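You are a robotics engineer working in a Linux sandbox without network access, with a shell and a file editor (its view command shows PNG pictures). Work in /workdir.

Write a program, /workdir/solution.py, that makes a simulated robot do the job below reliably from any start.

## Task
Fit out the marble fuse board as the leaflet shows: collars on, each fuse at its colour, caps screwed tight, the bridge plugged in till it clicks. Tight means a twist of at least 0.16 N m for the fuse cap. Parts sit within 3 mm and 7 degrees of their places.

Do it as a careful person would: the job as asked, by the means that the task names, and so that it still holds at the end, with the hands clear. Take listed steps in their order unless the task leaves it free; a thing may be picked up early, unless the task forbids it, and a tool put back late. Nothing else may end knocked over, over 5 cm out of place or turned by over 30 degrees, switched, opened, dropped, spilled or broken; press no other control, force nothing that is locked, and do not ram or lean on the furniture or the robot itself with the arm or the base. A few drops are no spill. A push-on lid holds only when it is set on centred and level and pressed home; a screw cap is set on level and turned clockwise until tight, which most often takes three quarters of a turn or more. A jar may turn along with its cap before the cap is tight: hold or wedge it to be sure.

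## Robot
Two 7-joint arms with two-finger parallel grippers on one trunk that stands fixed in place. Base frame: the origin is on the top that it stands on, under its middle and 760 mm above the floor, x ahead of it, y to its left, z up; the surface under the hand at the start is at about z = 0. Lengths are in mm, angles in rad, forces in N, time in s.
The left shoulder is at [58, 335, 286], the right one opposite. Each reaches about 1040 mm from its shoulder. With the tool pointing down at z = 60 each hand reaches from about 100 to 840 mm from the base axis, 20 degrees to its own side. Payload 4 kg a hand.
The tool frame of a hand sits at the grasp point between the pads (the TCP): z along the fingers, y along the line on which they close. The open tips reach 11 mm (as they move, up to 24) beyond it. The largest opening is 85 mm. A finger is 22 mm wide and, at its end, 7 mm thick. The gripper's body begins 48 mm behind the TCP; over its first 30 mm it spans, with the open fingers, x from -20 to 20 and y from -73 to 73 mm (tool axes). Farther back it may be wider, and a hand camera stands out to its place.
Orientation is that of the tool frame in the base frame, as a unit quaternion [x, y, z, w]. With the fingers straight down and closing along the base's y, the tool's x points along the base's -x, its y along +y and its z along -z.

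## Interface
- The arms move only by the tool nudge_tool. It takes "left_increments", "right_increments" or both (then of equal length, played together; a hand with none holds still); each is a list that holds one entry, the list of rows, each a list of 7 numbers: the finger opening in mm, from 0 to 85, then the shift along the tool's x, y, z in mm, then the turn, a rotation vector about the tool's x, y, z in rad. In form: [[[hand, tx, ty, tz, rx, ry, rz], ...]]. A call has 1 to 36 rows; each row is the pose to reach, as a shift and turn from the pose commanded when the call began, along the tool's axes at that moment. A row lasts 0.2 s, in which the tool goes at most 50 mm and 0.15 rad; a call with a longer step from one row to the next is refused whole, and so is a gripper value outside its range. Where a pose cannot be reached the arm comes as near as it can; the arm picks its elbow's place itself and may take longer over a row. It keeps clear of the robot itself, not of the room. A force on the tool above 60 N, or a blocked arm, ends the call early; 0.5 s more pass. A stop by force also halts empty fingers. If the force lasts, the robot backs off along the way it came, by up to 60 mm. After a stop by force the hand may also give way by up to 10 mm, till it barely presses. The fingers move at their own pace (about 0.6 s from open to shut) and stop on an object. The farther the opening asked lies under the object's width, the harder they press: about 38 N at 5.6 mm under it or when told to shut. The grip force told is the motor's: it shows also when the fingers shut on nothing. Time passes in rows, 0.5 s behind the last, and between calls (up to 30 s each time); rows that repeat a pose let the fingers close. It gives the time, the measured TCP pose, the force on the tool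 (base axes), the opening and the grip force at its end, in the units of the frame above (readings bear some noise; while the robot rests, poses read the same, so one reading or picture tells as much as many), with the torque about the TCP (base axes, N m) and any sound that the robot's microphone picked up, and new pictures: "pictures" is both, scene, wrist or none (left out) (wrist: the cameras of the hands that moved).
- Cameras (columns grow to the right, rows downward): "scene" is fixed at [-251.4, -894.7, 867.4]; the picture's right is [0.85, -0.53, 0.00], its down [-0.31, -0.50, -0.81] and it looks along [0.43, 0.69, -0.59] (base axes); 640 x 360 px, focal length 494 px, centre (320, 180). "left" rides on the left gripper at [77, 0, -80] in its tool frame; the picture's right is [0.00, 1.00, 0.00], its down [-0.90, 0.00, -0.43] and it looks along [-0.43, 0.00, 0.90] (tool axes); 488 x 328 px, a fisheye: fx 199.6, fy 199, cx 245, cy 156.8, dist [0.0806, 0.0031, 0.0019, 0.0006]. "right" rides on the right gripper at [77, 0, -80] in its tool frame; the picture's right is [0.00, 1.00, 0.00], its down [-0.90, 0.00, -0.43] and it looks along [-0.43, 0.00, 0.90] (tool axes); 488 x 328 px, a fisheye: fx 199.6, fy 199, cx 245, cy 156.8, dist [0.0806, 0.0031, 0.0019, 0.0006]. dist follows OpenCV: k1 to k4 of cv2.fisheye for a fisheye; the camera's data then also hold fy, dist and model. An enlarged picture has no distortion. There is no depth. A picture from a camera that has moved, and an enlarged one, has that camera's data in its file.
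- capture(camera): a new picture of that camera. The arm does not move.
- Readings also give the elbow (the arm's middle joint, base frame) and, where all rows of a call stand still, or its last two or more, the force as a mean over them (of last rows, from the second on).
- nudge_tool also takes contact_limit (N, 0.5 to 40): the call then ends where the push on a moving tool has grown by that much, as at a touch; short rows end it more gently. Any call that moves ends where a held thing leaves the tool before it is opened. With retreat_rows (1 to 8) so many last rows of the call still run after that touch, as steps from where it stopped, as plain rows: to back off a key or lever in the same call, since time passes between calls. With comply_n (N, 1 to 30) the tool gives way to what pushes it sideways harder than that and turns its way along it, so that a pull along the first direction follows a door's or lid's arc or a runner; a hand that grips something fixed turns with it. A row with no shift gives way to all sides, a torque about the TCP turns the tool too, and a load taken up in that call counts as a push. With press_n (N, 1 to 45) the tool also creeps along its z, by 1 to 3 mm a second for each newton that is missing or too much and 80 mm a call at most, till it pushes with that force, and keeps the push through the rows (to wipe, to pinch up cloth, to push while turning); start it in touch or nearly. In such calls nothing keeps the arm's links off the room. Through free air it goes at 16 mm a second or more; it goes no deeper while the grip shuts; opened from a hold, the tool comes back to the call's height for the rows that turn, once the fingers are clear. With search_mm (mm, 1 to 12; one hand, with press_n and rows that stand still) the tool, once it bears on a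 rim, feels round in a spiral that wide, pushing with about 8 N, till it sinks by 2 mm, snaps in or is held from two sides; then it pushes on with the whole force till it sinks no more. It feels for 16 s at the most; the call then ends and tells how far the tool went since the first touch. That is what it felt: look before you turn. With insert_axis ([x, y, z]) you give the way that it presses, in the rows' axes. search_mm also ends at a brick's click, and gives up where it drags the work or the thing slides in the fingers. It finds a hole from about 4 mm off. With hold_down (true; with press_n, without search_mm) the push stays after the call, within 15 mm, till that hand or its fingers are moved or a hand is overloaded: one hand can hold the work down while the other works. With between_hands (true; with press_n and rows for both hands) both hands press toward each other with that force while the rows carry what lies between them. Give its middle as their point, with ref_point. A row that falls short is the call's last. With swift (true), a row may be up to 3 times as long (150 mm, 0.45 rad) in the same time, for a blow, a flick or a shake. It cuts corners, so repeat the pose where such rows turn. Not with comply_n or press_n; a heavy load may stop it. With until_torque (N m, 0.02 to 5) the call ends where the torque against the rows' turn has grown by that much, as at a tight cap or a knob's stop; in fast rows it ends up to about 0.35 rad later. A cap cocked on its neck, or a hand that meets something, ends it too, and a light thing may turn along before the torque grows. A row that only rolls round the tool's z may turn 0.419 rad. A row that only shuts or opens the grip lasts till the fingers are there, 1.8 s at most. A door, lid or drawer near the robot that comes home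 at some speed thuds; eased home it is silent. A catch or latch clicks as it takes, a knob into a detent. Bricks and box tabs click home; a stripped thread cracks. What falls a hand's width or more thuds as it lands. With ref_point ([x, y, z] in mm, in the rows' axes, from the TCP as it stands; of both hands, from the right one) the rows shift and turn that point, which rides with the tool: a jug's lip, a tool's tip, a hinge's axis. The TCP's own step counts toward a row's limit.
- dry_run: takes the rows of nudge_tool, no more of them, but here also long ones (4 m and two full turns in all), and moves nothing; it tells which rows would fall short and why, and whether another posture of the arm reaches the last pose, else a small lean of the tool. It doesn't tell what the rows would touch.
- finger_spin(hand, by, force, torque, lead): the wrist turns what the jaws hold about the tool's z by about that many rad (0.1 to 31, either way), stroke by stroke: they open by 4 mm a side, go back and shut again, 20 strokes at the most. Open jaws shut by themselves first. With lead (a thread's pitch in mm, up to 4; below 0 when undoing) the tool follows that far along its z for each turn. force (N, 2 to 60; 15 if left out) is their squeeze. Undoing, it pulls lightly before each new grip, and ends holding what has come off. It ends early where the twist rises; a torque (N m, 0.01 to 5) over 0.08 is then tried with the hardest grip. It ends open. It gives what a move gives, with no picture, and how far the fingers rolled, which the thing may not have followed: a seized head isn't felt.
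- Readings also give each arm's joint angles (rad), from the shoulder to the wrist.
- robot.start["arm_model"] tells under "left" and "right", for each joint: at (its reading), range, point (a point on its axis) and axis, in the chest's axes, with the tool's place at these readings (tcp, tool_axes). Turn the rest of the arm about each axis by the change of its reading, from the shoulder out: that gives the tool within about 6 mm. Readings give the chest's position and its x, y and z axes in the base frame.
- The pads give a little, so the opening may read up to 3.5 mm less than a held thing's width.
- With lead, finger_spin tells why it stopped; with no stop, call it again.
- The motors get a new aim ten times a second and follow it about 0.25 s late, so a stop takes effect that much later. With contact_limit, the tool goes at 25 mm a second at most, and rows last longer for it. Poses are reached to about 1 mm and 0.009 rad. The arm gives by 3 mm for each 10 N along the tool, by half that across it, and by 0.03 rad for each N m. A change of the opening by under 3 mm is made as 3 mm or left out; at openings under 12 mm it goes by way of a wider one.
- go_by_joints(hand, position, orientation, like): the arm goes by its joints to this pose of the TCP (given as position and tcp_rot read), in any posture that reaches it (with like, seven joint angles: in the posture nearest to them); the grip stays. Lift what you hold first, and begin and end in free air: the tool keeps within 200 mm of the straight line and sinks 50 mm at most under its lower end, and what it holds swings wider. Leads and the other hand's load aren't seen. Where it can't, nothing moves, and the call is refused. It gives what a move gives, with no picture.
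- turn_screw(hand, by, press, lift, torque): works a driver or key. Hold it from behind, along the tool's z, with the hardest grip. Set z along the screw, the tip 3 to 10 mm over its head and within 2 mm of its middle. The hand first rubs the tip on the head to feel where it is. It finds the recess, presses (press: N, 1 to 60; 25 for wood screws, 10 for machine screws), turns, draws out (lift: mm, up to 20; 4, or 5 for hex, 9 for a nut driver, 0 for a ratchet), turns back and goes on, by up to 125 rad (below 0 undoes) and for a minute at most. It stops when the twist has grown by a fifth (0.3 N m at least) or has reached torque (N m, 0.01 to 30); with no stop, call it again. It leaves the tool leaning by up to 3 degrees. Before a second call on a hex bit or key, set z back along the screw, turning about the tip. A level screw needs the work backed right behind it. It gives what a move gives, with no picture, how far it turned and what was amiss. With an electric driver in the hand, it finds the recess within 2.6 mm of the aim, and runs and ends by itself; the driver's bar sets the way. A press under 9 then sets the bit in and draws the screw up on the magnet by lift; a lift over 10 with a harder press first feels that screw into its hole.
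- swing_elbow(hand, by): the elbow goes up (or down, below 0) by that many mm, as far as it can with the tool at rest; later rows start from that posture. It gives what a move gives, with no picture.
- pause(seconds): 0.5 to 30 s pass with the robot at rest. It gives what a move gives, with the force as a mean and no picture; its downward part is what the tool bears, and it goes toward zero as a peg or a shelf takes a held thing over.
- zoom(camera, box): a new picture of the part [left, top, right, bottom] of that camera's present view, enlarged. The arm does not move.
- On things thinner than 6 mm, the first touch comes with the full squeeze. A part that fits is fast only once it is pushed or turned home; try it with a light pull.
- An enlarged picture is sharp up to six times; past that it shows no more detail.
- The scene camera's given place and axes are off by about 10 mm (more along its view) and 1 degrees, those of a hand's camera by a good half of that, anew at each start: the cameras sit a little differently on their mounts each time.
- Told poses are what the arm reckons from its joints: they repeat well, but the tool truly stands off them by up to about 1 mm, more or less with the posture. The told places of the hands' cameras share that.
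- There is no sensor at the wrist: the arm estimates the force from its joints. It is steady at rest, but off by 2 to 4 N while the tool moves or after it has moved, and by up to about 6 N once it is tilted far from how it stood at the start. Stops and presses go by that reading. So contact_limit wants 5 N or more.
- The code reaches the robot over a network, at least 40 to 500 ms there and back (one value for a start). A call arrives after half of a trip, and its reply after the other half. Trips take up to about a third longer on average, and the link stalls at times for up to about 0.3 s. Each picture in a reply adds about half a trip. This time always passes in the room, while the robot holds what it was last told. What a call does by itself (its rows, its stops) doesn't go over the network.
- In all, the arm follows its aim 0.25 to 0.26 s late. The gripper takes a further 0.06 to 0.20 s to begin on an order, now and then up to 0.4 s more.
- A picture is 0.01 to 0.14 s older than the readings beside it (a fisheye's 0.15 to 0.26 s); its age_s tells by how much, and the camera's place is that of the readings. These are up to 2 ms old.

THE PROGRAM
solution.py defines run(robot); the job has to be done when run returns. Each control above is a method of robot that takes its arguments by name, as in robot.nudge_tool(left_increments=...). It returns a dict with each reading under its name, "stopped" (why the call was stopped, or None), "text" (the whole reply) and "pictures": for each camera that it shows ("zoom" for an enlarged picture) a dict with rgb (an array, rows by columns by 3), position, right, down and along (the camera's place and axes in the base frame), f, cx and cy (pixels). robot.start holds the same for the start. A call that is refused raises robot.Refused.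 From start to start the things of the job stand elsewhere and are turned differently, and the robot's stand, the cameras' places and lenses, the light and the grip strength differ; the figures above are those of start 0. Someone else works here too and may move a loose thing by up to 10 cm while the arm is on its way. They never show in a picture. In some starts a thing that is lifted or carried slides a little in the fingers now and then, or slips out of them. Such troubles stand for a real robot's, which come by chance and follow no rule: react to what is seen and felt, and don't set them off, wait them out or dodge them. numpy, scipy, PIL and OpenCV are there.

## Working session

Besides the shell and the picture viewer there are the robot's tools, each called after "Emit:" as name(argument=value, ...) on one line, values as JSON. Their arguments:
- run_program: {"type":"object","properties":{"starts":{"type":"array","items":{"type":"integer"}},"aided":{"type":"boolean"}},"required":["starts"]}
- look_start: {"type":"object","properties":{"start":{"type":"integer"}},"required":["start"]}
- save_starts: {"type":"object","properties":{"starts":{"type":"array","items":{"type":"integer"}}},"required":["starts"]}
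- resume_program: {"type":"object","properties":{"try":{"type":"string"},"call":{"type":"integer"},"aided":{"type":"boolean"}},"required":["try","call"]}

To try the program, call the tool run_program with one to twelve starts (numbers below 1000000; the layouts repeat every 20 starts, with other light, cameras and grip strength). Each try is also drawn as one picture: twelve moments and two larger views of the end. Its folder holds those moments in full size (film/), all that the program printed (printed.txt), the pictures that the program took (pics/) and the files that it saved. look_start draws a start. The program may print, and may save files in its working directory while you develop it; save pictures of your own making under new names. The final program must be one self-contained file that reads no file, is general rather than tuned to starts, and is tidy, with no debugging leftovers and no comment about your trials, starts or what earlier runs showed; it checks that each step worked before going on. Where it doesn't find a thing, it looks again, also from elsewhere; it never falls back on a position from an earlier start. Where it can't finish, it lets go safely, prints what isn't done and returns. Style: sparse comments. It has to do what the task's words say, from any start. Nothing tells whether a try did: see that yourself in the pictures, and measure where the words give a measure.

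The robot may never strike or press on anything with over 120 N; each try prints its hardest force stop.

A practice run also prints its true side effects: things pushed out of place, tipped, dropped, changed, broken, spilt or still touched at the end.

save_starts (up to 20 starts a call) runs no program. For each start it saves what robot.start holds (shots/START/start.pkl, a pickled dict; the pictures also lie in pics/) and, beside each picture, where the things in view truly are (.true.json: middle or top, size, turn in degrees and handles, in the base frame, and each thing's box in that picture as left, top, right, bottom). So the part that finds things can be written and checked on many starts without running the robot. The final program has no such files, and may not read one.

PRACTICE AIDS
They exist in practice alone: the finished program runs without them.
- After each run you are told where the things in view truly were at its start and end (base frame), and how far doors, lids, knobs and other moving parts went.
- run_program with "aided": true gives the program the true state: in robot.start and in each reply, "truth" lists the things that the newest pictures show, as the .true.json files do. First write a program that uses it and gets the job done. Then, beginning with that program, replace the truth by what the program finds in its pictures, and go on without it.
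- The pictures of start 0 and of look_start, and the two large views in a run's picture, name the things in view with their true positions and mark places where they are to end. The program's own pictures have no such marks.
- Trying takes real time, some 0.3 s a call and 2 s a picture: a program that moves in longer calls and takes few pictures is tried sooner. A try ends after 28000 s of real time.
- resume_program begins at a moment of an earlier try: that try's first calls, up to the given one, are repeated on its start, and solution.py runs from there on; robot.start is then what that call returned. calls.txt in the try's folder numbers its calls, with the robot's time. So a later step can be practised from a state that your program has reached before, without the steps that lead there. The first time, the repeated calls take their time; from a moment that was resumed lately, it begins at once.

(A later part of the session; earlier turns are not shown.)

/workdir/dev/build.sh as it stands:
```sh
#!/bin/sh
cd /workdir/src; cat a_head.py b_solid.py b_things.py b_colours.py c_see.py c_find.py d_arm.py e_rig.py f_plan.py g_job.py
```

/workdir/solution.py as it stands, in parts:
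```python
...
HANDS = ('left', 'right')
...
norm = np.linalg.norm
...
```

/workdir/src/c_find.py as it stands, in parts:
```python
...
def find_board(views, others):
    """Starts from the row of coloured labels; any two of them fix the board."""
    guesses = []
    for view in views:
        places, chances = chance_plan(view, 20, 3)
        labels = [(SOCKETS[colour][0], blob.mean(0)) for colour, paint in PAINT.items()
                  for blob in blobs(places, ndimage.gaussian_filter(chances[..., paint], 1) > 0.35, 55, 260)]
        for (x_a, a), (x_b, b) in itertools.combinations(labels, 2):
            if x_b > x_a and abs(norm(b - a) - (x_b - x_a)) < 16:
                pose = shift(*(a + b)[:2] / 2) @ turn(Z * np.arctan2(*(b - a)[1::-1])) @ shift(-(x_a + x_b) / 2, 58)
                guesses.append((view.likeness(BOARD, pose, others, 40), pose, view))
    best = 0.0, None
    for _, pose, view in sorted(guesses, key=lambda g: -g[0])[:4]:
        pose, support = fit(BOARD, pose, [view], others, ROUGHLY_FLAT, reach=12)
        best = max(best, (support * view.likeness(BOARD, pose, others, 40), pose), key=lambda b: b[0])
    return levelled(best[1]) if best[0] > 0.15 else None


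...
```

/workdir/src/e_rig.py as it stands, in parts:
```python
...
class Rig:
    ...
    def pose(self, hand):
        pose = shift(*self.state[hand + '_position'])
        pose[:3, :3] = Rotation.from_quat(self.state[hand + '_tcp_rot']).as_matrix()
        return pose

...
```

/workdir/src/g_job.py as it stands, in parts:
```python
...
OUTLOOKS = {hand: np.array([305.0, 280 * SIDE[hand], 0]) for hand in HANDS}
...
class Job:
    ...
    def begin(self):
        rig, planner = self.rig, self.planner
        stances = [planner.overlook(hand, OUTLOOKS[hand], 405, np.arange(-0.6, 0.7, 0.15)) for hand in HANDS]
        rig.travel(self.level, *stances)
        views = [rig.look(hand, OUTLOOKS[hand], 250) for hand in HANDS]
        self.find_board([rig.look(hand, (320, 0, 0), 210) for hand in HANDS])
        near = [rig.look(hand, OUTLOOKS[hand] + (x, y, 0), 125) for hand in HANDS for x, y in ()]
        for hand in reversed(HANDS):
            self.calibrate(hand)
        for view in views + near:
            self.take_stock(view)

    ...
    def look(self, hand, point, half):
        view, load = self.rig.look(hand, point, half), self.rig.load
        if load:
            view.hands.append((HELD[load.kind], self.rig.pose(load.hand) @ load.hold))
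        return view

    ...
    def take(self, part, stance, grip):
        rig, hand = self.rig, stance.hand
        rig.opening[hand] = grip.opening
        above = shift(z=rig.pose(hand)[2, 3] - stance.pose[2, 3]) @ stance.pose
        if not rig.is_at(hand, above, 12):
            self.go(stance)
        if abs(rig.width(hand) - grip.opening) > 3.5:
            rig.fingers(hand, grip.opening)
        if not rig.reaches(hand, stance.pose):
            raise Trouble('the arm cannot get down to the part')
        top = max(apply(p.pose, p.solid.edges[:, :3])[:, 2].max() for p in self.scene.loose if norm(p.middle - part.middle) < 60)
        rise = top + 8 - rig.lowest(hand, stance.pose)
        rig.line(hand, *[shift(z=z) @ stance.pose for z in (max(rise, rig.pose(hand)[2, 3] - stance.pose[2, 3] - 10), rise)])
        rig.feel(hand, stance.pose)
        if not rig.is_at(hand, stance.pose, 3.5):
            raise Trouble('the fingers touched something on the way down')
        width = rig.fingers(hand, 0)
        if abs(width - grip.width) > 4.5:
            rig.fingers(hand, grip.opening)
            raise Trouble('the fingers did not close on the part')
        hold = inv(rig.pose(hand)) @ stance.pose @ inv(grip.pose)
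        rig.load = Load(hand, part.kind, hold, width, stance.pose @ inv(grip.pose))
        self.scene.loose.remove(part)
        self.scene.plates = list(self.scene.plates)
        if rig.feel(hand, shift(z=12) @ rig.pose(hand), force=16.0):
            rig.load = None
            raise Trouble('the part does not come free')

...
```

```bash
cd /workdir && cat dev/mock.py dev/load.py
```

```text
import sys,os,json,pickle,time,copy
os.environ['OMP_NUM_THREADS']=os.environ['OPENBLAS_NUM_THREADS']='1'
for n in 'a_head b_solid b_things b_colours c_see c_find d_arm e_rig f_plan g_job'.split():
    exec(compile(open(f'/workdir/src/{n}.py').read(),f'/workdir/src/{n}.py','exec'))
np.set_printoptions(suppress=True,precision=2,linewidth=170)
KIND={'socket collar':'collar','fuse cap':'cap','two pin bridge':'bridge','green fuse':'green fuse','red fuse':'red fuse','blue fuse':'blue fuse'}
def tone(l,r,b):
    g=l-(r+b)/3; return (np.exp(np.array([g+r,g,g+b])/100)-12)/200*np.array([185.,172,158])
RGB=np.array([tone(400,10,-10),tone(536,0,0),tone(480,24,-95),tone(365,12,-18),tone(484,-58,-47),tone(492,80,-21),tone(502,-42,46),tone(513,21,-36),tone(486,-24,-8),tone(470,0,0),tone(375,35,-70),tone(440,16,-14)])
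def dense(solid):
    pts=[solid.edges[:,:3]]
    for x,y,z0,z1,r0,r1,_,_ in solid.tubes:
        for s in np.linspace(0,1,int((z1-z0)/3)+2):
            a=np.arange(36)*np.pi/18; r=r0+s*(r1-r0); pts.append(np.c_[x+r*np.cos(a),y+r*np.sin(a),0*a+z0+s*(z1-z0)])
    for b in solid.boxes:
        g=np.stack(np.meshgrid(*[np.linspace(b[k],b[k+3],7) for k in range(3)]),-1).reshape(-1,3); pts.append(g)
    return np.concatenate(pts)
DENSE={k:dense(s) for k,s in MODELS.items()}
class Thing:
    def __init__(s,kind,pose): s.kind,s.pose,s.solid,s.by,s.slot,s.turned=kind,pose,MODELS[kind],{},None,0.
class Mock:
    class Refused(Exception): pass
    def __init__(s,layout,seed=0,slip=0.,mover=0.,shuffle=False,log=False):
        s.rng=np.random.default_rng(seed*20+layout); s.slip,s.mover,s.log=slip,mover,log
        s.start=pickle.load(open(f'/workdir/shots/{layout}/start.pkl','rb')); th={}
        for c in ['scene','right','left']:
            for t in json.load(open(f'/workdir/shots/{layout}/pics/000_{c}.true.json'))['things']: th[t['name'],tuple(t['centre'])]=t
        by={k[0]:t for k,t in th.items()}; flat=lambda t,d=0:shift(*t['centre'][:2])@turn(Z*np.radians(t['yaw']+d))
        x0,y0=np.array(by['coffee mill crank']['centre'][:2])-(340,-254) if 'coffee mill crank' in by else by['fuse rack']['centre'][:2]
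        s.board=flat(by['marble fuse board'])
        caps=np.mean([t['centre'] for k,t in th.items() if k[0]=='fuse cap'],0)
        s.plates=[(PLATES[0],flat(by['fuse rack'],90) if 'fuse rack' in by else shift(x0,y0)),(PLATES[1],flat(by['cap board'],90) if 'cap board' in by else shift(x0,y0-520))]
        L=flat(by['fuse board leaflet'],90) if 'fuse board leaflet' in by else shift(x0+320,-300)
        s.obst={'leaflet':(Solid(*[box(OTHER_STUFF,(-97+k*14,97),(-210,210),(k*33,k*33+34)) for k in range(8)],pitch=30),L),
            'mill':(Solid(box(OTHER_STUFF,(-70,70),(-40,100),(0,180)),box(OTHER_STUFF,(-25,25),(-40,40),(180,280)),pitch=30),shift(x0+340,y0-254)),
            'nut':(Solid(box(OTHER_STUFF,(30,375),(-45,45),(0,25)),box(OTHER_STUFF,(230,375),(-45,45),(0,59)),box(OTHER_STUFF,(305,375),(-15,15),(0,305)),pitch=30),shift(x0,y0+158)),
            'crisper':(Solid(box(OTHER_STUFF,(-35,365),(216,416),(0,173)),pitch=30),shift(x0,y0))}
        s.parts=[]
        for k,t in th.items():
            if k[0] not in KIND: continue
            kind=KIND[k[0]]; so=MODELS[kind]; tilt=np.radians(t['tilt'])
            if kind!='collar' and 1<tilt<2: tilt=np.pi/2
            if kind=='collar': tilt=0
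            p=Thing(kind,shift(*t['centre'])@turn(Z*np.radians(t['yaw']))@turn(X*tilt)@shift(0,0,-(so.high[2])/2)); s.parts.append(p)
            if kind=='collar' or tilt>.1: s.rest(p)
        assert len(s.parts)==10,len(s.parts)
        s.arms={h:Arm(s.start,h) for h in HANDS}; s.q={h:s.arms[h].at.copy() for h in HANDS}; s.w=dict.fromkeys(HANDS,85.); s.cmd={h:s.fk(h) for h in HANDS}
        s.mount={}
        for h in HANDS:
            T=shift(*s.start[h+'_position']); T[:3,:3]=Rotation.from_quat(s.start[h+'_tcp_rot']).as_matrix()
            s.mount[h]=inv(T)@camera_pose(s.start['pictures'][h])@nudged(np.eye(4),s.rng.normal(size=6)*[3.5,3.5,6,.006,.006,.003])
        s.t=0; s.calls=0; s.gaps={}; s.notes=[]; s.cpu=0; s.mark=time.process_time(); s.pics=0; s.moved=False
        if shuffle:
            for p in s.parts:
                if s.rng.random()<shuffle: s.toss(p,p.pose[:3,3],70)
    def note(s,*a):
        s.notes.append(' '.join(map(str,a))); print('   [mock %.0f]'%s.t,*a)
    def fk(s,h): return s.arms[h].forward(s.q[h][None])[2][0]
    def solids(s,but=()): return [(BOARD,s.board),*s.plates,*[(p.solid,p.pose) for p in s.parts if p not in but]]
    def rest(s,p):
        others=[(BOARD,s.board),*s.plates]; pts=apply(p.pose,DENSE[p.kind]); z=-pts[:,2].min()
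        while clearance((pts+Z*(z+.3))[None],others)[0]<0.2: z+=1
        p.pose=shift(z=z)@p.pose
    def toss(s,p,at,far,keep=False):
        p.by={}; p.slot=None
        for k in range(400):
            xy=at[:2]+s.rng.normal(size=2)*(far*.5+k*.3); st=stances(p.kind); w=np.array([1/np.sum(np.abs(st[:,2,:3]-a[2,:3]).max(1)<.1) for a in st])
            if p.kind=='bridge': w*=np.where(np.abs(st[:,2,1])>.9,8,np.where(st[:,2,2]>.9,0,1))
            if 'fuse' in p.kind: w*=np.where(st[:,2,2]>.9,0,1)
            pose=shift(*xy)@turn(Z*s.rng.uniform(0,7))@st[s.rng.choice(len(st),p=w/w.sum())] if not keep else shift(*(xy-p.pose[:2,3]))@p.pose
            pts=apply(pose,DENSE[p.kind]); sc=Scene([]); sc.board=s.board; sc.plates=s.plates; g=sc.ground(pts)
            if np.ptp(g) or g[0]>15 or not 150<xy[0]<440: continue
            z=g[0]-pts[:,2].min()
            if clearance((pts+Z*(z+5))[None],s.solids([p])+list(s.obst.values()))[0]>4.5: p.pose=shift(z=z)@pose; return
        raise RuntimeError('toss')
    def ik(s,h,T,q):
        a=s.arms[h]; q=q.copy()
        for _ in range(14):
            P,A,tool=a.forward(q[None]); e=np.r_[(T[:3,3]-tool[0,:3,3])/300,rotvec(T@inv(tool[0]))]
            if norm(e)<2e-4: return q,True
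            J=np.c_[np.cross(A[0],tool[0,:3,3]-P[0])/300,A[0]].T; W=np.ones(7)
            for _ in range(2):
                d=W*(J.T@np.linalg.solve(J*W@J.T+1e-5*np.eye(6),e)); room=np.where(d>0,a.range[:,1]-q,q-a.range[:,0]); W=np.clip(room/.25,1e-4,1)**2
            q=np.clip(q+d/max(1,np.abs(d).max()/.2),*a.range.T)
        return q,norm(e)<.006
    def held(s,h): return [p for p in s.parts if h in p.by and p.slot is None]
    def floor(s,p):
        loc=inv(s.board)@p.pose
        if loc[2,2]<.98: return None
        for slot in SLOTS:
            off=norm(loc[:2,3]-slot.place)
            if slot.kind.split()[-1]==p.kind.split()[-1] and off<8 and not any(o.slot is slot for o in s.parts):
                if 'fuse' in p.kind and slot.kind!=p.kind: continue
                good=off<{'collar':2,'cap':2,'bridge':-1}.get(p.kind,3.5)
                return slot,(slot.rest if good or loc[2,3]<{'collar':57,'cap':72,'bridge':37}.get(p.kind,34) else {'collar':58.3,'cap':73,'bridge':38}.get(p.kind,36)),off
    def touching(s,h):
        T=s.fk(h); pts=apply(T,hand_model(round(s.w[h])).edges[:,:3]); own=[p for p in s.parts if h in p.by]; o=OTHER[h]
        things=s.solids(own); hit=None
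        if pts[:,2].min()<0: hit='table'
        for so,po in things:
            if norm(apply(po,so.middle)-T[:3,3])<so.radius+190 and pts[:,2].min()<apply(po,so.middle)[2]+min(so.radius,60):
                if so.distance(apply(inv(po),pts[(pts[:,2]<330)&(norm(pts-apply(po,so.middle),axis=1)<so.radius+2)])).min(initial=9)<-.2: hit='hand on %s'%([k for k,m in MODELS.items() if m is so] or so.radius)
        bones=s.arms[h].bones(s.q[h][None])[0]
        for name,(so,po) in s.obst.items():
            g=min(so.distance(apply(inv(po),pts[::3])).min(),so.distance(apply(inv(po),bones[:16])).min()-45); s.gaps[name]=min(s.gaps.get(name,999),g)
            if g<0: hit=name
        To=s.fk(o); ob=s.arms[o].bones(s.q[o][None])[0]
        s.gaps['arms']=min(s.gaps.get('arms',999),least_gap(bones[None,:15],ob)[0]-90,least_gap(ob[None,:15],bones)[0]-90)
        s.gaps['post']=min(s.gaps.get('post',999),least_gap(pts[None],np.array([(x,y,z) for x,y in((60,330),(60,-330),(0,0)) for z in range(0,330,20)],float))[0]-48)
        if norm(To[:3,3]-T[:3,3])<330:
            g=hand_model(round(s.w[o])).distance(apply(inv(To),pts)).min(); s.gaps['hands']=min(s.gaps.get('hands',999),g)
            if g<0: hit='other hand'
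        s.gaps['-swivel']=min(s.gaps.get('-swivel',0),-100*abs(s.arms[h].swivel(s.q[h])))
        for p in s.held(h):
            f=s.floor(p); pp=apply(p.pose,DENSE[p.kind])
            if f:
                if p.pose[2,3]<f[1]-.1: hit='seat'
            elif clearance(pp[None],s.solids([p]))[0]<-.3 and p.pose[2,3]<=getattr(p,'lastz',999)+1e-3: hit='load'
            p.lastz=p.pose[2,3]
        return hit
    def carry(s,h):
        for p in s.held(h):
            if len(p.by)==1: p.pose=s.fk(h)@p.by[h]
    def jaws(s,h,want):
        T=s.fk(h); own=[p for p in s.parts if h in p.by]
        if own and want<=s.w[h]+.5: return
        for p in own:
            del p.by[h]
            if not p.by and p.slot is None:
                f=s.floor(p)
                if f and f[1]==f[0].rest and (p.kind!='bridge' or p.pose[2,3]<27):
                    p.slot=f[0]; p.pose=s.board@f[0].seat(f[1])
                    if s.log: s.note('seated',f[0].name,'off %.1f'%f[2])
                else:
                    low=clearance(apply(p.pose,DENSE[p.kind])[None],s.solids([p]))[0]; s.note('let go of',p.kind,'gap %.0f'%low,p.pose[:3,3].round())
                    if low>3 or abs(p.pose[2,:3]).max()<.97 or p.kind=='bridge' and p.pose[2,2]>.9 and p.pose[2,3]<11: s.toss(p,p.pose[:3,3],30)
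            for o in p.by: p.by[o]=inv(s.fk(o))@p.pose
        if want<s.w[h]:
            for p in s.parts:
                if norm(p.pose[:3,3]-T[:3,3])>110: continue
                loc=apply(inv(T)@p.pose,DENSE[p.kind]); tip=tip_reach(min(s.w[h],GRIPS[p.kind.split()[-1]][0][-1]))
                loc=loc[(np.abs(loc[:,0])<11)&(loc[:,2]<tip)&(loc[:,2]>tip-37)&(np.abs(loc[:,1])<s.w[h]/2+1)]
                if len(loc)>3 and np.ptp(loc[:,1])>want:
                    hold=inv(T)@p.pose
                    if p.slot is None and not p.by:
                        c=shift(*apply(hold,p.solid.middle)); ax=hold[:3,np.abs(hold[1,:3]).argmax()] if p.kind=='bridge' else np.cross(np.cross(hold[:3,2],Y),hold[:3,2])
                        hold=shift(y=-c[1,3])@nudged(c,np.r_[0,0,0,np.cross(unit(ax)*np.sign(ax[1]),Y)])@hold; p.pose=T@hold
                    elif p.slot is not None and s.log: s.note('regrip off',apply(hold,p.solid.middle)[:2].round(1))
                    p.by[h]=hold; s.w[h]=float(np.ptp(loc[:,1])); return
        s.w[h]=want
    def reply(s,stopped=None,text=''):
        r={'stopped':stopped,'text':text,'t':s.t,'pictures':{}}
        for h in HANDS:
            T=s.fk(h); r.update({h+'_position':T[:3,3].round(1).tolist(),h+'_tcp_rot':Rotation.from_matrix(T[:3,:3]).as_quat().round(3).tolist(),h+'_joint angles':s.q[h].round(3).tolist(),h+'_width':s.w[h],h+'_force':[0,0,0],h+'_torque':[0,0,0]})
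        s.mark=time.process_time(); return r
    def enter(s,name,dt):
        c=time.process_time()-s.mark; s.cpu+=c; s.t+=c+dt; s.calls+=1
        if s.log and name!='zoom': print('      %.1f'%s.t,name,'cpu %.1f'%c)
    def nudge_tool(s,left_increments=None,right_increments=None,contact_limit=None,press_n=None,search_mm=None,insert_axis=None,until_torque=None):
        R={h:np.array(r[0]) for h,r in zip(HANDS,(left_increments,right_increments)) if r}; n=len(next(iter(R.values())))
        s.enter('nudge %s %d %s'%(list(R),n,contact_limit or press_n or ''),.7)
        paths={}
        for h,r in R.items():
            assert len(r)==n and 1<=n<=36 and r[:,0].min()>=0 and r[:,0].max()<=85
            P=np.array([np.eye(4)]+[shift(*x[1:4])@turn(x[4:]) for x in r]); far,ang=apart(P[:-1],P[1:]); d=np.diff(np.r_[np.zeros((1,6)),r[:,1:]],axis=0)
            if far.max()>50 or np.any(ang>np.where(np.abs(d[:,:5]).max(1)<1e-6,.419,.15)): raise s.Refused('step too long')
            paths[h]=s.cmd[h]@P
        if press_n:
            h=next(iter(R)); s.t+=4
            for p in s.held(h):
                f=s.floor(p)
                if f and f[2]<(search_mm or 0)+1:
                    goal=s.board@f[0].seat(f[0].rest); s.note('search',p.kind,'off %.1f'%f[2]); s.cmd[h]=shift(*(goal-p.pose)[:3,3])@s.fk(h); s.q[h]=s.ik(h,s.cmd[h],s.q[h])[0]; s.carry(h)
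                    return s.reply('it sank and bears again','heard: snap')
            return s.reply()
        text=''
        for k in range(n):
            for h in R:
                w0=s.w[h]; s.jaws(h,R[h][k,0]); a,b=paths[h][k],paths[h][k+1]; far,ang=apart(a,b)
                s.t+=(max(.2,far/25 if contact_limit else 0)+.4*(abs(w0-s.w[h])>2 and far<.01))/len(R)
                if far<1e-6 and ang<1e-6: continue
                m=int(np.ceil(max(far/(1. if contact_limit else 12),ang/.14)+1e-6)); d=inv(a)@b
                for j in range(1,m+1):
                    T=a@shift(*d[:3,3]*j/m)@turn(rotvec(d)*j/m); q0=s.q[h]; s.q[h],ok=s.ik(h,T,q0); s.carry(h); s.cmd[h]=T if ok else s.fk(h)
                    if not ok and not text: text='out of reach'; s.note('short',h,T[:3,3].round(),s.q[h])
                    for p in s.parts:
                        if h in p.by and p.slot is not None and p.kind=='cap':
                            p.turned=min(18.85,p.turned+rotvec(d)[2]/m); p.pose=s.board@p.slot.seat(59-11*p.turned/18.85)
                            if d[2,3]<-3: s.note('PULLS CAP')
                    hit=s.touching(h)
                    if hit:
                        s.q[h]=q0; s.carry(h); s.cmd[h]=s.fk(h)
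                        if contact_limit:
                            if hit!='seat': s.note('touch',hit)
                            return s.reply('in row: the force on the tool changed by as much as was asked')
                        s.note('CRASH',h,hit,T[:3,3].round()); return s.reply('the force on the tool passed its limit')
                for p in s.held(h):
                    if len(p.by)==1 and far>15 and s.rng.random()<s.slip:
                        if s.rng.random()<.5:
                            s.note('slips out',p.kind); s.toss(p,p.pose[:3,3],60); s.w[h]=0.; s.cmd[h]=s.fk(h); return s.reply('the held thing left the tool')
                        p.by[h]=inv(s.fk(h))@shift(z=-s.rng.uniform(1,4))@s.fk(h)@nudged(shift(z=15),np.r_[0,0,0,0,s.rng.normal()*.1,0])@p.by[h]; s.note('slides',p.kind)
                if s.mover and not s.moved and not s.held(h) and far>15:
                    near=[p for p in s.parts if p.slot is None and not p.by and norm(p.pose[:3,3]-s.fk(h)[:3,3])<130]
                    if near and s.rng.random()<s.mover: s.moved=True; p=min(near,key=lambda p:norm(p.pose[:3,3]-s.fk(h)[:3,3])); s.toss(p,p.pose[:3,3],100,True); s.note('moved',p.kind,p.pose[:3,3].round())
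        return s.reply(None,text)
    def dry_run(s,left_increments=None,right_increments=None):
        s.enter('dry',.2); h='left' if left_increments else 'right'; q=s.q[h]; ok=True
        for x in np.array((left_increments or right_increments)[0]):
            q,o=s.ik(h,s.cmd[h]@shift(*x[1:4])@turn(x[4:]),q); ok&=o
        s.mark=time.process_time(); return {'text':'every row is in reach' if ok else 'hand would fall short'}
    def go_by_joints(s,hand,position,orientation,like):
        T=shift(*position); T[:3,:3]=Rotation.from_quat(orientation).as_matrix(); q,ok=s.ik(hand,T,np.array(like)); q0=s.q[hand]
        s.enter('joints',np.abs(q-q0).max()/.33+1); s.note('go_by_joints',hand,'%.2f'%np.abs(q-q0).max())
        if not ok: raise s.Refused('no posture')
        for u in np.linspace(0,1,12):
            s.q[hand]=q0+u*(q-q0); s.carry(hand); hit=s.touching(hand)
            if hit: s.note('CRASH joints',hit)
        s.cmd[hand]=s.fk(hand); return s.reply()
    def finger_spin(s,hand,by,force,torque,lead):
        s.enter('spin',15); s.jaws(hand,0); stop=None
        for p in s.parts:
            if hand in p.by and p.slot is not None:
                if p.turned+by>=18.85: stop='the twist at the wrist rose to the torque asked for'; p.tight=True
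                p.turned=min(18.85,p.turned+by); p.pose=s.board@p.slot.seat(59-11*p.turned/18.85)
        s.jaws(hand,56); return s.reply(stop)
    def zoom(s,camera,box):
        s.enter('zoom',.3); s.pics+=1; L=s.start['pictures'][camera]; b=np.array(box,float); assert b.min()>=0 and b[2]<=488 and b[3]<=328
        c=np.array([[b[0],(b[1]+b[3])/2],[b[2],(b[1]+b[3])/2],[(b[0]+b[2])/2,b[1]],[(b[0]+b[2])/2,b[3]]])-(L['cx'],L['cy']); r=norm(c,axis=1)/L['f']; t=r/(1+.08*r*r); u=unit(c)*np.tan(t)[:,None]
        lo,hi=u.min(0),u.max(0); f=488/(hi-lo).max(); cx,cy=244-(lo+hi)/2*f; N=330
        g=(np.stack(np.meshgrid(np.arange(N),np.arange(N)),-1).reshape(-1,2)+.5)*488/N; C=s.fk(camera)@s.mount[camera]
        rays=unit(np.c_[(g-(cx,cy))/f,np.ones(len(g))])@C[:3,:3].T
        things=s.solids()+[(hand_model(round(s.w[h])),s.fk(h)) for h in HANDS]+list(s.obst.values())
        far,stuff,which=cast_all(things,C[:3,3],rays); stuff[which<0]=TABLE; far=np.where(which<0,-C[2,3]/np.minimum(rays[:,2],-1e-3),far)
        P=(C[:3,3]+far[:,None]*rays).reshape(N,N,3); nz=np.abs(unit(np.cross(np.gradient(P,axis=0),np.gradient(P,axis=1)))[...,2])
        im=RGB[stuff].reshape(N,N,3)*(.72+.28*cv2.medianBlur(nz.astype(np.float32),3))[...,None]
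        blk=((stuff==WOOD).reshape(N,N)&(P[...,2]>10.5)); im[blk]*=(1,.88,.8)
        im=cv2.GaussianBlur(cv2.resize(im.astype(np.float32),(488,488)),(0,0),.7)+s.rng.normal(size=(488,488,3))*2
        im=np.clip(im,0,255).astype(np.uint8); s.mark=time.process_time()
        if s.log: cv2.imwrite('/workdir/pics/mock%03d.png'%s.pics,im[...,::-1])
        return {'pictures':{'zoom':dict(rgb=im,f=f,cx=cx,cy=cy)}}
    def report(s):
        ok=all(p.slot is not None and (p.kind!='cap' or getattr(p,'tight',0)) for p in s.parts)
        print('RESULT',ok,'t %.0f cpu %.0f calls %d pics %d'%(s.t,s.cpu,s.calls,s.pics),{k:round(float(v)) for k,v in s.gaps.items()},flush=True)
if __name__=='__main__':
    opts=eval('dict(%s)'%(sys.argv[2] if len(sys.argv)>2 else ''))
    for layout in eval(sys.argv[1]):
        print('=== layout',layout,flush=True); m=Mock(layout,**opts)
        try: run(m)
        except Exception:
            import traceback; traceback.print_exc(file=sys.stdout)
        m.report()
import pickle,glob,sys,time,os,json
def load_src(*names):
    for n in names: exec(compile(open(f'/workdir/src/{n}.py').read(),n,'exec'),globals())
load_src('a_head','b_solid','b_things','b_colours','c_see','c_find')
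np.set_printoptions(suppress=True,precision=2,linewidth=170)
def shots(run):
    return [pickle.load(open(f,'rb')) for f in sorted(glob.glob(run+'/shot*.pkl'))]
RUNS=sorted(glob.glob('/workdir/runs/00[67]_*'))
RUNS2=['/workdir/runs/009_start35','/workdir/runs/009_start75']
def mont(ims,cols,out='/workdir/pics/m.png',sc=1):
    ims=[cv2.resize(i,None,fx=sc,fy=sc,interpolation=cv2.INTER_AREA if sc<1 else cv2.INTER_CUBIC) for i in ims]
    H=max(i.shape[0] for i in ims); W=max(i.shape[1] for i in ims)
    M=np.zeros(((len(ims)+cols-1)//cols*H,cols*W,3),np.uint8)
    for k,i in enumerate(ims): M[k//cols*H:k//cols*H+i.shape[0],k%cols*W:k%cols*W+i.shape[1]]=i
    cv2.imwrite(out,M[...,::-1])
def views_of(run,cal=True):
    S=shots(run); cams={}
    C=pickle.load(open('/workdir/dev/cal.pkl','rb')) if cal and os.path.exists('/workdir/dev/cal.pkl') else {}
    for s in S:
        h=s['hand']
        if h not in cams:
            cams[h]=Camera(s['mount'])
            if (run,h) in C: cams[h].mount,cams[h].white,_=C[run,h]
        s['view']=View(s['pic'],cams[h],s['tool'],[(hand_model(round(s['width'])),s['tool']),(hand_model(85),s['other'])])
        s['board']=C[run,h][2] if (run,h) in C else None
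    return S,cams
def true_board(S):
    t=[t for s in S for t in s['truth'] if t['name']=='marble fuse board'][0]
    return shift(*t['centre'][:2],0)@turn(Z*np.radians(t['yaw']))
def draw(v,things,others=(),sc=2,crop=None):
    im=cv2.resize(np.clip(v.rgb*200/v.camera.white,0,255).astype(np.uint8),None,fx=sc,fy=sc,interpolation=cv2.INTER_CUBIC)
    allp=[]
    for solid,pose in things:
        e=Edges(v,solid,pose,[o for o in others if o[1] is not pose],1.5)
        if not e.count: continue
        off,w=e.match(pose,0.3); allp.append(e.start)
        for p,o,n,ww in zip(e.start,off,e.normal,w):
            cv2.circle(im,tuple(((p+.5)*sc*16-8).astype(int)),16,(0,255,255) if ww>0.4 else (255,0,255),-1,cv2.LINE_AA,4)
    if crop and allp:
        p=(np.concatenate(allp)+.5)*sc; c=(p.min(0)+p.max(0))/2; r=(p.max(0)-p.min(0)).max()*0.62+4
        im=cv2.resize(cv2.getRectSubPix(im,(int(2*r),int(2*r)),tuple(map(float,c))),(crop,crop),interpolation=cv2.INTER_AREA)
    return im
KIND={'socket collar':'collar','fuse cap':'cap','two pin bridge':'bridge','green fuse':'green fuse','red fuse':'red fuse','blue fuse':'blue fuse'}
HEIGHT={'collar':18,'cap':36,'bridge':42,'green fuse':50,'red fuse':50,'blue fuse':50}
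def true_pose(t):
    k=KIND[t['name']]
    if t['tilt']>3 and t['tilt']<177: return None
    return shift(*t['centre'])@turn(Z*np.radians(t['yaw']))@turn(X*np.pi*(t['tilt']>90))@shift(0,0,-HEIGHT[k]/2)
def true_plates(S):
    out={}
    for s in S:
        for t in s['truth']:
            if t['name'] in('fuse rack','cap board'): out[t['name']]=(PLATES[t['name']=='cap board'],shift(*t['centre'][:2],0)@turn(Z*np.radians(t['yaw']+90)))
    return list(out.values())
def true_parts(s):
    return [(KIND[t['name']],true_pose(t),t) for t in s['truth'] if t['name'] in KIND]
ROBOT=[(ARM_BASE,shift(60,330)),(ARM_BASE,shift(60,-330)),(ARM_BASE,shift(0,0))]
```

```bash
cd /workdir && python3 - <<'E'
s=open('dev/mock.py').read()
s=s.replace("p.pose[2,3]<=getattr(p,'lastz',999)+1e-3: hit='load'","p.pose[2,3]<=getattr(p,'lastz',-999)+1e-3 and not (getattr(p,'z0',None) is not None and norm(p.pose[:2,3]-p.z0[:2])<2.5 and p.pose[2,3]>p.z0[2]-.6): hit='load'")
s=s.replace("p.by[h]=hold; s.w[h]=float(np.ptp(loc[:,1])); return","p.z0=p.pose[:3,3].copy(); p.lastz=-999; p.by[h]=hold; s.w[h]=float(np.ptp(loc[:,1])); return")
open('dev/mock.py','w').write(s)
s=open('src/g_job.py').read()
s=s.replace("""        near = [rig.look(hand, OUTLOOKS[hand] + (x, y, 0), 125) for hand in HANDS for x, y in ()]
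""","").replace("for view in views + near:","for view in views:").replace("        self.scene.plates = list(self.scene.plates)\n","")
open('src/g_job.py','w').write(s)
E
(timeout 560 python3 dev/mock.py "[15]" > /tmp/m1.txt 2>&1 &) ; timeout 560 python3 dev/mock.py "[2]" > /tmp/m2.txt 2>&1; sleep 5; cat /tmp/m1.txt /tmp/m2.txt
```

```text
=== layout 15
=== layout 2
   [mock 5] go_by_joints left 0.54
   [mock 237] go_by_joints right 1.66
   [mock 325] CRASH left nut [551. 513. 264.]
cap on the blue socket: the arm was stopped: the force on the tool passed its limit
   [mock 326] CRASH left nut [531. 514. 265.]
cap on the blue socket: the arm was stopped: the force on the tool passed its limit
   [mock 327] CRASH left nut [531. 514. 265.]
cap on the blue socket: the arm was stopped: the force on the tool passed its limit
   [mock 328] CRASH left nut [531. 514. 265.]
cap on the blue socket: the arm was stopped: the force on the tool passed its limit
   [mock 329] CRASH left nut [531. 514. 265.]
cap on the blue socket: the arm was stopped: the force on the tool passed its limit
   [mock 330] CRASH left nut [531. 514. 265.]
cap on the blue socket: the arm was stopped: the force on the tool passed its limit
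   [mock 331] CRASH left nut [531. 514. 265.]
cap on the blue socket: the arm was stopped: the force on the tool passed its limit
   [mock 332] CRASH left nut [531. 514. 265.]
cap on the blue socket: the arm was stopped: the force on the tool passed its limit
   [mock 333] CRASH left nut [531. 514. 265.]
clearing the hands: the arm was stopped: the force on the tool passed its limit
   [mock 334] CRASH left nut [531. 514. 265.]
clearing the hands: the arm was stopped: the force on the tool passed its limit
   [mock 345] go_by_joints right 0.46
Not done: cap on the blue socket, bridge
RESULT False t 345 cpu 25 calls 205 pics 47 {'leaflet': 114, 'mill': 99, 'nut': -1, 'crisper': 58, 'arms': 230, 'post': 42, '-swivel': -133}
```

```bash
cd /workdir && sleep 45; cat /tmp/m1.txt; nproc; free -g; cat runs/009_start35/printed.txt | tail -30; ls runs/009_start35 | head -20
```

```text
=== layout 15
2
               total        used        free      shared  buff/cache   available
Mem:               3           0           3           0           0           3
Swap:              0           0           0
calls.txt
film
film.png
log.txt
pics
printed.txt
shot001.pkl
shot002.pkl
shot003.pkl
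shot004.pkl
shot005.pkl
shot006.pkl
shot007.pkl
shot008.pkl
shot009.pkl
shot010.pkl
shot011.pkl
shot012.pkl
shot013.pkl
shot014.pkl
```

View /workdir/start0/pics/000_scene.png

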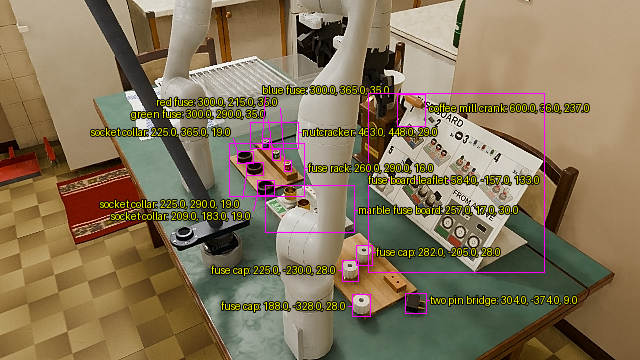

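```bash
cd /workdir; ps aux | grep mock | head; cat /tmp/m1.txt; cat runs/009_start35/log.txt | tail -30; cat runs/009_start35/calls.txt | tail -20
```

```text
agent     3195  0.0  0.0   7696  3212 ?        S    19:17   0:00 timeout 560 python3 dev/mock.py [15]
agent     3246  0.0  0.0   4320  2616 ?        S    19:19   0:00 grep mock
=== layout 15
  still {'press_n': 25, 'insert_axis': [-0.29405287114670836, -0.0036066239459426885, 0.9557823503466101]} pos [403.4 -63.5  77.1] F [-4.8, -4.0, 25.1] T [-0.18, 0.21, 0.1] dt 1.8 None
     TEXT ["right joints allow a turn about the tool's z of: [1.92, -6.109]"]
    truth two pin bridge [405.0, -70.0, 45.0] -76.0 0 [24.0, 66.0]
  still {'press_n': 35, 'insert_axis': [-0.29654870038218756, -0.006961058513332535, 0.954992362255327]} pos [403.3 -63.3  76.4] F [-6.5, -5.1, 33.8] T [-0.36, 0.21, 0.03] dt 1.9 None
     TEXT ["right joints allow a turn about the tool's z of: [1.92, -6.109]"]
    truth two pin bridge [405.0, -70.0, 45.0] -76.0 0 [24.0, 66.0]
  still {'press_n': 45, 'insert_axis': [-0.29958343091979495, -0.004099632274194964, 0.9540612983103032]} pos [403.2 -62.5  64.3] F [-10.4, -5.3, 42.4] T [-0.23, 0.3, 0.08] dt 1.9 None
     TEXT ["right joints allow a turn about the tool's z of: [1.92, -6.109]"]
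    truth two pin bridge [405.0, -70.0, 45.0] -76.0 0 [24.0, 66.0]
  grip right 36 -> 35.5 0.1 F [0.1, -0.3, -0.5] 514.0
  line right {} pos [398.  -39.1 122.1] err [  0.5  -0.7 -18.8] F [-0.4, -1.1, -0.6] T [-0.03, -0.12, 0.09] w 35.5 0.0 dt 1.2 None
     TEXT ["right joints allow a turn about the tool's z of: [1.92, -6.109]"]
    truth two pin bridge [405.0, -70.0, 45.0] -76.0 0 [24.0, 66.0]
travel right [388. -34. 172.] rows 34 dt 8.1 err [ 0.6 -0.4  0.3] 0.006 sw 0.3 -0.6 q [ 0.072  0.75  -0.869  1.546  0.293  1.21   1.892]
{'name': 'marble fuse board', 'centre': [341.0, -18.0, 30.0], 'size': [214.0, 150.0, 60.0], 'yaw': -76.0, 'tilt': 0, 'foot_top_z': [0.0, 60.0]}
{'name': 'socket collar', 'centre': [311.0, 45.0, 45.0], 'size': [50.0, 50.0, 18.0], 'yaw': -73.0, 'tilt': 0, 'foot_top_z': [36.0, 54.0]}
{'name': 'green fuse', 'centre': [312.0, 45.0, 53.0], 'size': [22.0, 22.0, 50.0], 'yaw': -76.0, 'tilt': 0, 'foot_top_z': [28.0, 78.0]}
{'name': 'socket collar', 'centre': [327.0, -22.0, 45.0], 'size': [50.0, 50.0, 18.0], 'yaw': -73.0, 'tilt': 0, 'foot_top_z': [36.0, 54.0]}
{'name': 'red fuse', 'centre': [328.0, -21.0, 53.0], 'size': [22.0, 22.0, 50.0], 'yaw': -72.0, 'tilt': 0, 'foot_top_z': [28.0, 78.0]}
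{'name': 'socket collar', 'centre': [344.0, -88.0, 45.0], 'size': [50.0, 50.0, 18.0], 'yaw': -65.0, 'tilt': 0, 'foot_top_z': [36.0, 54.0]}
{'name': 'blue fuse', 'centre': [345.0, -87.0, 53.0], 'size': [22.0, 22.0, 50.0], 'yaw': -73.0, 'tilt': 0, 'foot_top_z': [28.0, 78.0]}
{'name': 'two pin bridge', 'centre': [405.0, -70.0, 45.0], 'size': [40.0, 18.0, 42.0], 'yaw': -76.0, 'tilt': 0, 'foot_top_z': [24.0, 66.0]}
{'name': 'fuse cap', 'centre': [311.0, 44.0, 66.0], 'size': [38.0, 38.0, 36.0], 'yaw': 175.0, 'tilt': 0, 'foot_top_z': [48.0, 84.0]}
{'name': 'fuse cap', 'centre': [328.0, -21.0, 66.0], 'size': [38.0, 38.0, 36.0], 'yaw': -96.0, 'tilt': 0, 'foot_top_z': [48.0, 84.0]}
{'name': 'fuse cap', 'centre': [344.0, -87.0, 66.0], 'size': [38.0, 38.0, 36.0], 'yaw': 46.0, 'tilt': 0, 'foot_top_z': [48.0, 84.0]}
{'name': 'fuse rack', 'centre': [310.0, 240.0, 16.0], 'size': [230.0, 150.0, 32.0], 'yaw': -90.0, 'tilt': 0, 'foot_top_z': [0.0, 32.0]}
{'name': 'coffee mill crank', 'centre': [650.0, -14.0, 237.0], 'handles': [[650.0, -32.0, 260.0]], 'moves': 'turns', 'axis': [0.0, 1.0, 0.0], 'pivot': [650.0, 18.0, 170.0], 'now': 0.0, 'shut_open': [0.0, 360.0]}
{'name': 'nutcracker lever', 'centre': [653.0, 398.0, 200.0], 'handles': [[669.0, 398.0, 296.0]], 'moves': 'turns', 'axis': [0.0, 1.0, 0.0], 'pivot': [625.0, 398.0, 45.0], 'now': 100.0, 'shut_open': [0.0, 100.0]}
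{'name': 'crisper box', 'centre': [475.0, 556.0, 86.0], 'size': [200.0, 400.0, 170.0], 'yaw': -90.0, 'tilt': 0, 'foot_top_z': [0.0, 173.0]}
{'name': 'nutcracker', 'centre': [513.0, 398.0, 29.0], 'size': [90.0, 345.0, 58.0], 'yaw': -90.0, 'tilt': 0, 'foot_top_z': [0.0, 59.0]}
167 495.2 s nudge_tool
168 496.0 s nudge_tool
169 496.1 s zoom
170 497.5 s nudge_tool
171 497.6 s zoom
172 504.0 s nudge_tool
173 505.8 s nudge_tool
174 505.8 s zoom
175 507.6 s nudge_tool
176 507.7 s zoom
177 509.5 s nudge_tool
178 509.6 s zoom
179 511.4 s nudge_tool
180 511.4 s zoom
181 514.0 s nudge_tool
182 515.2 s nudge_tool
183 515.3 s zoom
184 519.9 s nudge_tool
185 523.3 s nudge_tool
186 523.3 s zoom
```

```bash
cd /workdir && cat /tmp/m1.txt; df -h . | tail -1; ls runs/009_start35/pics | head -8; du -sh runs/009_start35; cat runs/009_start35/pics/$(ls runs/009_start35/pics | grep zoom.json | head -1); cat dev/exp_lib.py | head -60
```

```text
=== layout 15
/dev/vda        252G  2.1G   80G   3% /
000_left.json
000_left.png
000_right.json
000_right.png
000_scene.json
000_scene.png
002_zoom.json
002_zoom.png
64M	runs/009_start35
{"position": [255.2, 315.8, 212.4], "right": [-0.0025, 1.0, -0.0012], "down": [0.9893, 0.0027, 0.1458], "along": [0.1458, -0.0008, -0.9893], "f": 748.2, "cx": 245.8, "cy": 278.2, "age_s": 0.21}
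import pickle, time
class Dev:
    def __init__(s, robot):
        s.r = robot; s.last = robot.start; s.grip = {'left': 85., 'right': 85.}; s.n = 0
        s.arm = {h: Arm(robot.start, h) for h in HANDS}
        s.mount = {}
        for h in HANDS:
            c = robot.start['pictures'][h]; T = shift(*c['position']); T[:3, :3] = np.stack([c['right'], c['down'], c['along']], 1)
            s.mount[h] = inv(s.pose(h)) @ T
    def pose(s, h):
        T = shift(*s.last[h + '_position']); T[:3, :3] = Rotation.from_quat(s.last[h + '_tcp_rot']).as_matrix(); return T
    def q(s, h): return np.array(s.last[h + '_joint angles'])
    def goto(s, h, Ts, sw=(0, -0.3, 0.3, -0.55, 0.55)):
        Ts = np.array(Ts).reshape(-1, 4, 4)
        TT = np.repeat(Ts, len(sw), 0); S = np.tile(sw, len(Ts)).astype(float)
        q, room = s.arm[h].solve(TT, S)
        cost = np.abs(S) + 0.2 * np.abs(q - s.q(h)).sum(1) + 100 * (room < 0.12) + 5 * np.maximum(0, 0.3 - room) + 0.02 * (np.arange(len(TT)) // len(sw))
        k = cost.argmin()
        if room[k] < 0.05: print('unreachable', h, Ts[0][:3, 3]); return False
        t0 = s.last['t']; q0 = s.q(h)
        try:
            s.last = s.r.go_by_joints(hand=h, position=TT[k][:3, 3].tolist(), orientation=Rotation.from_matrix(TT[k][:3, :3]).as_quat().tolist(), like=q[k].tolist())
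        except s.r.Refused as e:
            print('REFUSED', h, e, q0, q[k].round(2)); return False
        D = inv(TT[k]) @ s.pose(h)
        print('goto', h, TT[k][:3, 3].round(), 'dq', (q[k] - q0).round(2), 'qerr', np.abs(s.q(h) - q[k]).max().round(3), 'err', D[:3, 3].round(1), norm(rotvec(D)).round(3), 'dt', round(s.last['t'] - t0, 1), s.last['stopped'])
        return True
    def fingers(s, h, w):
        s.grip[h] = w
        s.last = s.r.nudge_tool(**{h + '_increments': [[[w, 0, 0, 0, 0, 0, 0]] * 3]})
    def cam_poses(s, h, P, dist, yaws, lean, aim=0.0):
        out = []
        for y in yaws:
            T = downward(y, lean); C = T @ s.mount[h]
            d = C[:3, :3] @ np.array([0, -np.sin(aim), np.cos(aim)])
            out.append(shift(*(np.array(P, float) - dist * d - C[:3, 3])) @ T)
        return out
    def shot(s, h, P, half, tag='', box=None):
        c = s.r.start['pictures'][h]
        if box is None:
            v = apply(inv(s.pose(h) @ s.mount[h]), np.array(P, float))
            r = np.hypot(v[0], v[1]) + 1e-9; t = np.arctan2(r, v[2]); k = c['dist']
            u = v[:2] / r * t * (1 + k[0] * t**2 + k[1] * t**4) * c['f'] + [c['cx'], c['cy']]
            w = max(30, c['f'] * half / norm(v))
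            box = [max(0, u[0] - w), max(0, u[1] - w), min(488, u[0] + w), min(328, u[1] + w)]
        r = s.r.zoom(camera=h, box=[int(round(b)) for b in box])
        s.n += 1
        with open('shot%03d.pkl' % s.n, 'wb') as f:
            pickle.dump(dict(pic=r['pictures']['zoom'], truth=r.get('truth'), tool=s.pose(h), mount=s.mount[h], hand=h, tag=tag, width=s.last[h + '_width'], other=s.pose(OTHER[h]), aim=P), f)
        return r
    def swivel(s, h):
        a = s.arm[h]; P, A, T = a.forward(s.q(h)[None]); reach = P[0, 5] - a.shoulder; side = unit(np.cross(Z, reach)); up = np.cross(unit(reach), side); e = P[0, 3] - a.shoulder
        return np.arctan2(e @ side, e @ up)
    def plan(s, h, Ts):
        sw = (0, -0.3, 0.3, -0.55, 0.55)
        Ts = np.array(Ts).reshape(-1, 4, 4)
        TT = np.repeat(Ts, len(sw), 0); S = np.tile(sw, len(Ts)).astype(float)
        q, room = s.arm[h].solve(TT, S)
        cost = np.abs(S - s.swivel(h)) + 0.5 * np.abs(q - s.q(h)).max(1) + 100 * (room < 0.12) + 5 * np.maximum(0, 0.3 - room) + 0.02 * (np.arange(len(TT)) // len(sw))
```

```bash
cd /workdir && ps aux | grep mock | head -3; cat /tmp/m1.txt; which py-spy; ls pics | wc -l
```

```text
agent     3195  0.0  0.0   7696  3212 ?        S    19:17   0:00 timeout 560 python3 dev/mock.py [15]
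agent     3296  0.0  0.0   4320  2688 ?        S    19:19   0:00 grep mock
=== layout 15
51which: no py-spy in (/usr/local/sbin:/usr/local/bin:/usr/sbin:/usr/bin:/sbin:/bin)
```

```bash
cd /workdir && cat > dev/hooks.py <<'E'


# ---- development recorder
import pickle as _pickle, time as _time, sys as _sys, traceback as _tb, os as _os
class _Recorder:
    def __init__(s, robot):
        s._r = robot; s.start = robot.start; s.Refused = robot.Refused; s._f = open('calls.pkl', 'wb'); s._t0 = _time.time(); s._t = 0
        _pickle.dump(robot.start, s._f); s._f.flush()
    def __getattr__(s, name):
        def call(**kw):
            if s._t > _LIMIT or _time.time() - s._t0 > _REAL: raise SystemExit('time limit')
            fr = _sys._getframe(1); st = []
            while fr is not None and len(st) < 9:
                st.append('%s:%d' % (fr.f_code.co_name, fr.f_lineno)); fr = fr.f_back
            try: r = getattr(s._r, name)(**kw)
            except s._r.Refused as e:
                _pickle.dump((name, kw, str(e), st, _time.time() - s._t0), s._f); s._f.flush(); raise
            s._t = r.get('t', s._t) or s._t
            _pickle.dump((name, kw, r, st, _time.time() - s._t0), s._f); s._f.flush()
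            return r
        return call
_run = run
def run(robot):
    rec = _Recorder(robot)
    open('program.py', 'w').write(_SOURCE)
    try: _run(rec)
    except SystemExit as e: print('ABORT', e)
    print('sim time %.0f real %.0f' % (rec._t, _time.time() - rec._t0))
E
cat > dev/mk.sh <<'E'
#!/bin/sh
# dev build with recorder: mk.sh [sim limit] [real limit] [extra file]
cd /workdir; dev/build.sh > dev/prog.py
[ -n "$3" ] && cat "$3" >> dev/prog.py
{ cat dev/prog.py; echo "_LIMIT=${1:-900}; _REAL=${2:-7200}"; python3 -c "print('_SOURCE='+repr(open('dev/prog.py').read()))"; cat dev/hooks.py; } > solution.py
python3 -c "import ast;ast.parse(open('solution.py').read())"
E
chmod +x dev/mk.sh; sleep 100; cat /tmp/m1.txt
```

```text
=== layout 15
```

```bash
cd /workdir && pkill -f mock.py; sed -i "s/^if __name__=='__main__':/if __name__=='__main__':\n    import faulthandler,signal; faulthandler.register(signal.SIGUSR1)/" dev/mock.py; (timeout 200 python3 -u dev/mock.py "[15]" "log=True" > /tmp/m1.txt 2>&1 &) ; (timeout 200 python3 -u dev/mock.py "[2]" "log=True" > /tmp/m2.txt 2>&1 &); sleep 170; pkill -USR1 -f "mock.py \[15\]" -n; sleep 1; tail -30 /tmp/m1.txt; grep -n -B25 -m1 CRASH /tmp/m2.txt
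```

```text
      554.5 nudge ['left'] 8  cpu 4.3
      561.4 nudge ['left'] 9  cpu 3.9
      563.9 nudge ['right'] 7  cpu 0.0
      567.6 joints cpu 0.0
   [mock 568] go_by_joints right 0.44
      573.6 nudge ['right'] 7  cpu 4.7
      575.7 nudge ['left'] 16  cpu 0.0
      583.9 joints cpu 0.0
   [mock 584] go_by_joints left 1.31
      588.1 nudge ['left'] 8  cpu 2.7
bridge: no such part is to be found within reach
      597.2 nudge ['left'] 10  cpu 6.1
      599.9 nudge ['right'] 3  cpu 0.0
      603.0 joints cpu 0.0
   [mock 603] go_by_joints right 0.49
Current thread 0x00007f97aa935780 (most recent call first):
  File "/workdir/src/d_arm.py", line 32 in forward
  File "/workdir/src/d_arm.py", line 47 in solve
  File "/workdir/src/f_plan.py", line 115 in rate
  File "/workdir/src/f_plan.py", line 161 in takings
  File "/workdir/src/f_plan.py", line 148 in taking
  File "/workdir/src/g_job.py", line 263 in choose
  File "/workdir/src/g_job.py", line 273 in fetch
  File "/workdir/src/g_job.py", line 72 in fill
  File "/workdir/src/g_job.py", line 59 in persist
  File "/workdir/src/g_job.py", line 50 in <genexpr>
  File "/workdir/src/g_job.py", line 50 in run
  File "/workdir/src/g_job.py", line 529 in run
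  File "/workdir/dev/mock.py", line 249 in <module>
141-      261.8 nudge ['right'] 4  cpu 0.3
142-      263.8 nudge ['right'] 2  cpu 0.2
143-      264.9 nudge ['right'] 4 8.0 cpu 0.0
144-      266.8 nudge ['right'] 13  cpu 0.0
145-      270.1 nudge ['right'] 16  cpu 0.0
146-   [mock 270] regrip off [-0.3 -0.1]
147-      274.4 nudge ['right'] 14  cpu 0.0
148-      278.3 nudge ['right'] 16  cpu 0.0
149-   [mock 278] regrip off [-0.3 -0.1]
150-      282.6 nudge ['right'] 14  cpu 0.0
151-      286.5 nudge ['right'] 16  cpu 0.0
152-   [mock 286] regrip off [-0.3 -0.1]
153-      290.8 nudge ['right'] 4  cpu 0.0
154-      292.7 nudge ['right'] 7  cpu 0.0
155-   [mock 293] regrip off [ 0.2 -0.2]
156-      309.5 spin cpu 0.0
157-      310.2 nudge ['right'] 2  cpu 0.0
158-      314.0 nudge ['right'] 13  cpu 2.4
159-      319.7 dry cpu 2.5
160-      320.4 nudge ['right'] 4  cpu 0.0
161-      321.9 nudge ['right'] 4 8.0 cpu 0.0
162-      323.9 nudge ['right'] 1  cpu 0.0
163-      325.2 nudge ['right'] 2 16.0 cpu 0.0
164-      327.0 nudge ['right'] 18  cpu 0.5
165-      331.3 nudge ['left'] 22  cpu 0.0
166:   [mock 333] CRASH left nut [551. 513. 264.]
```

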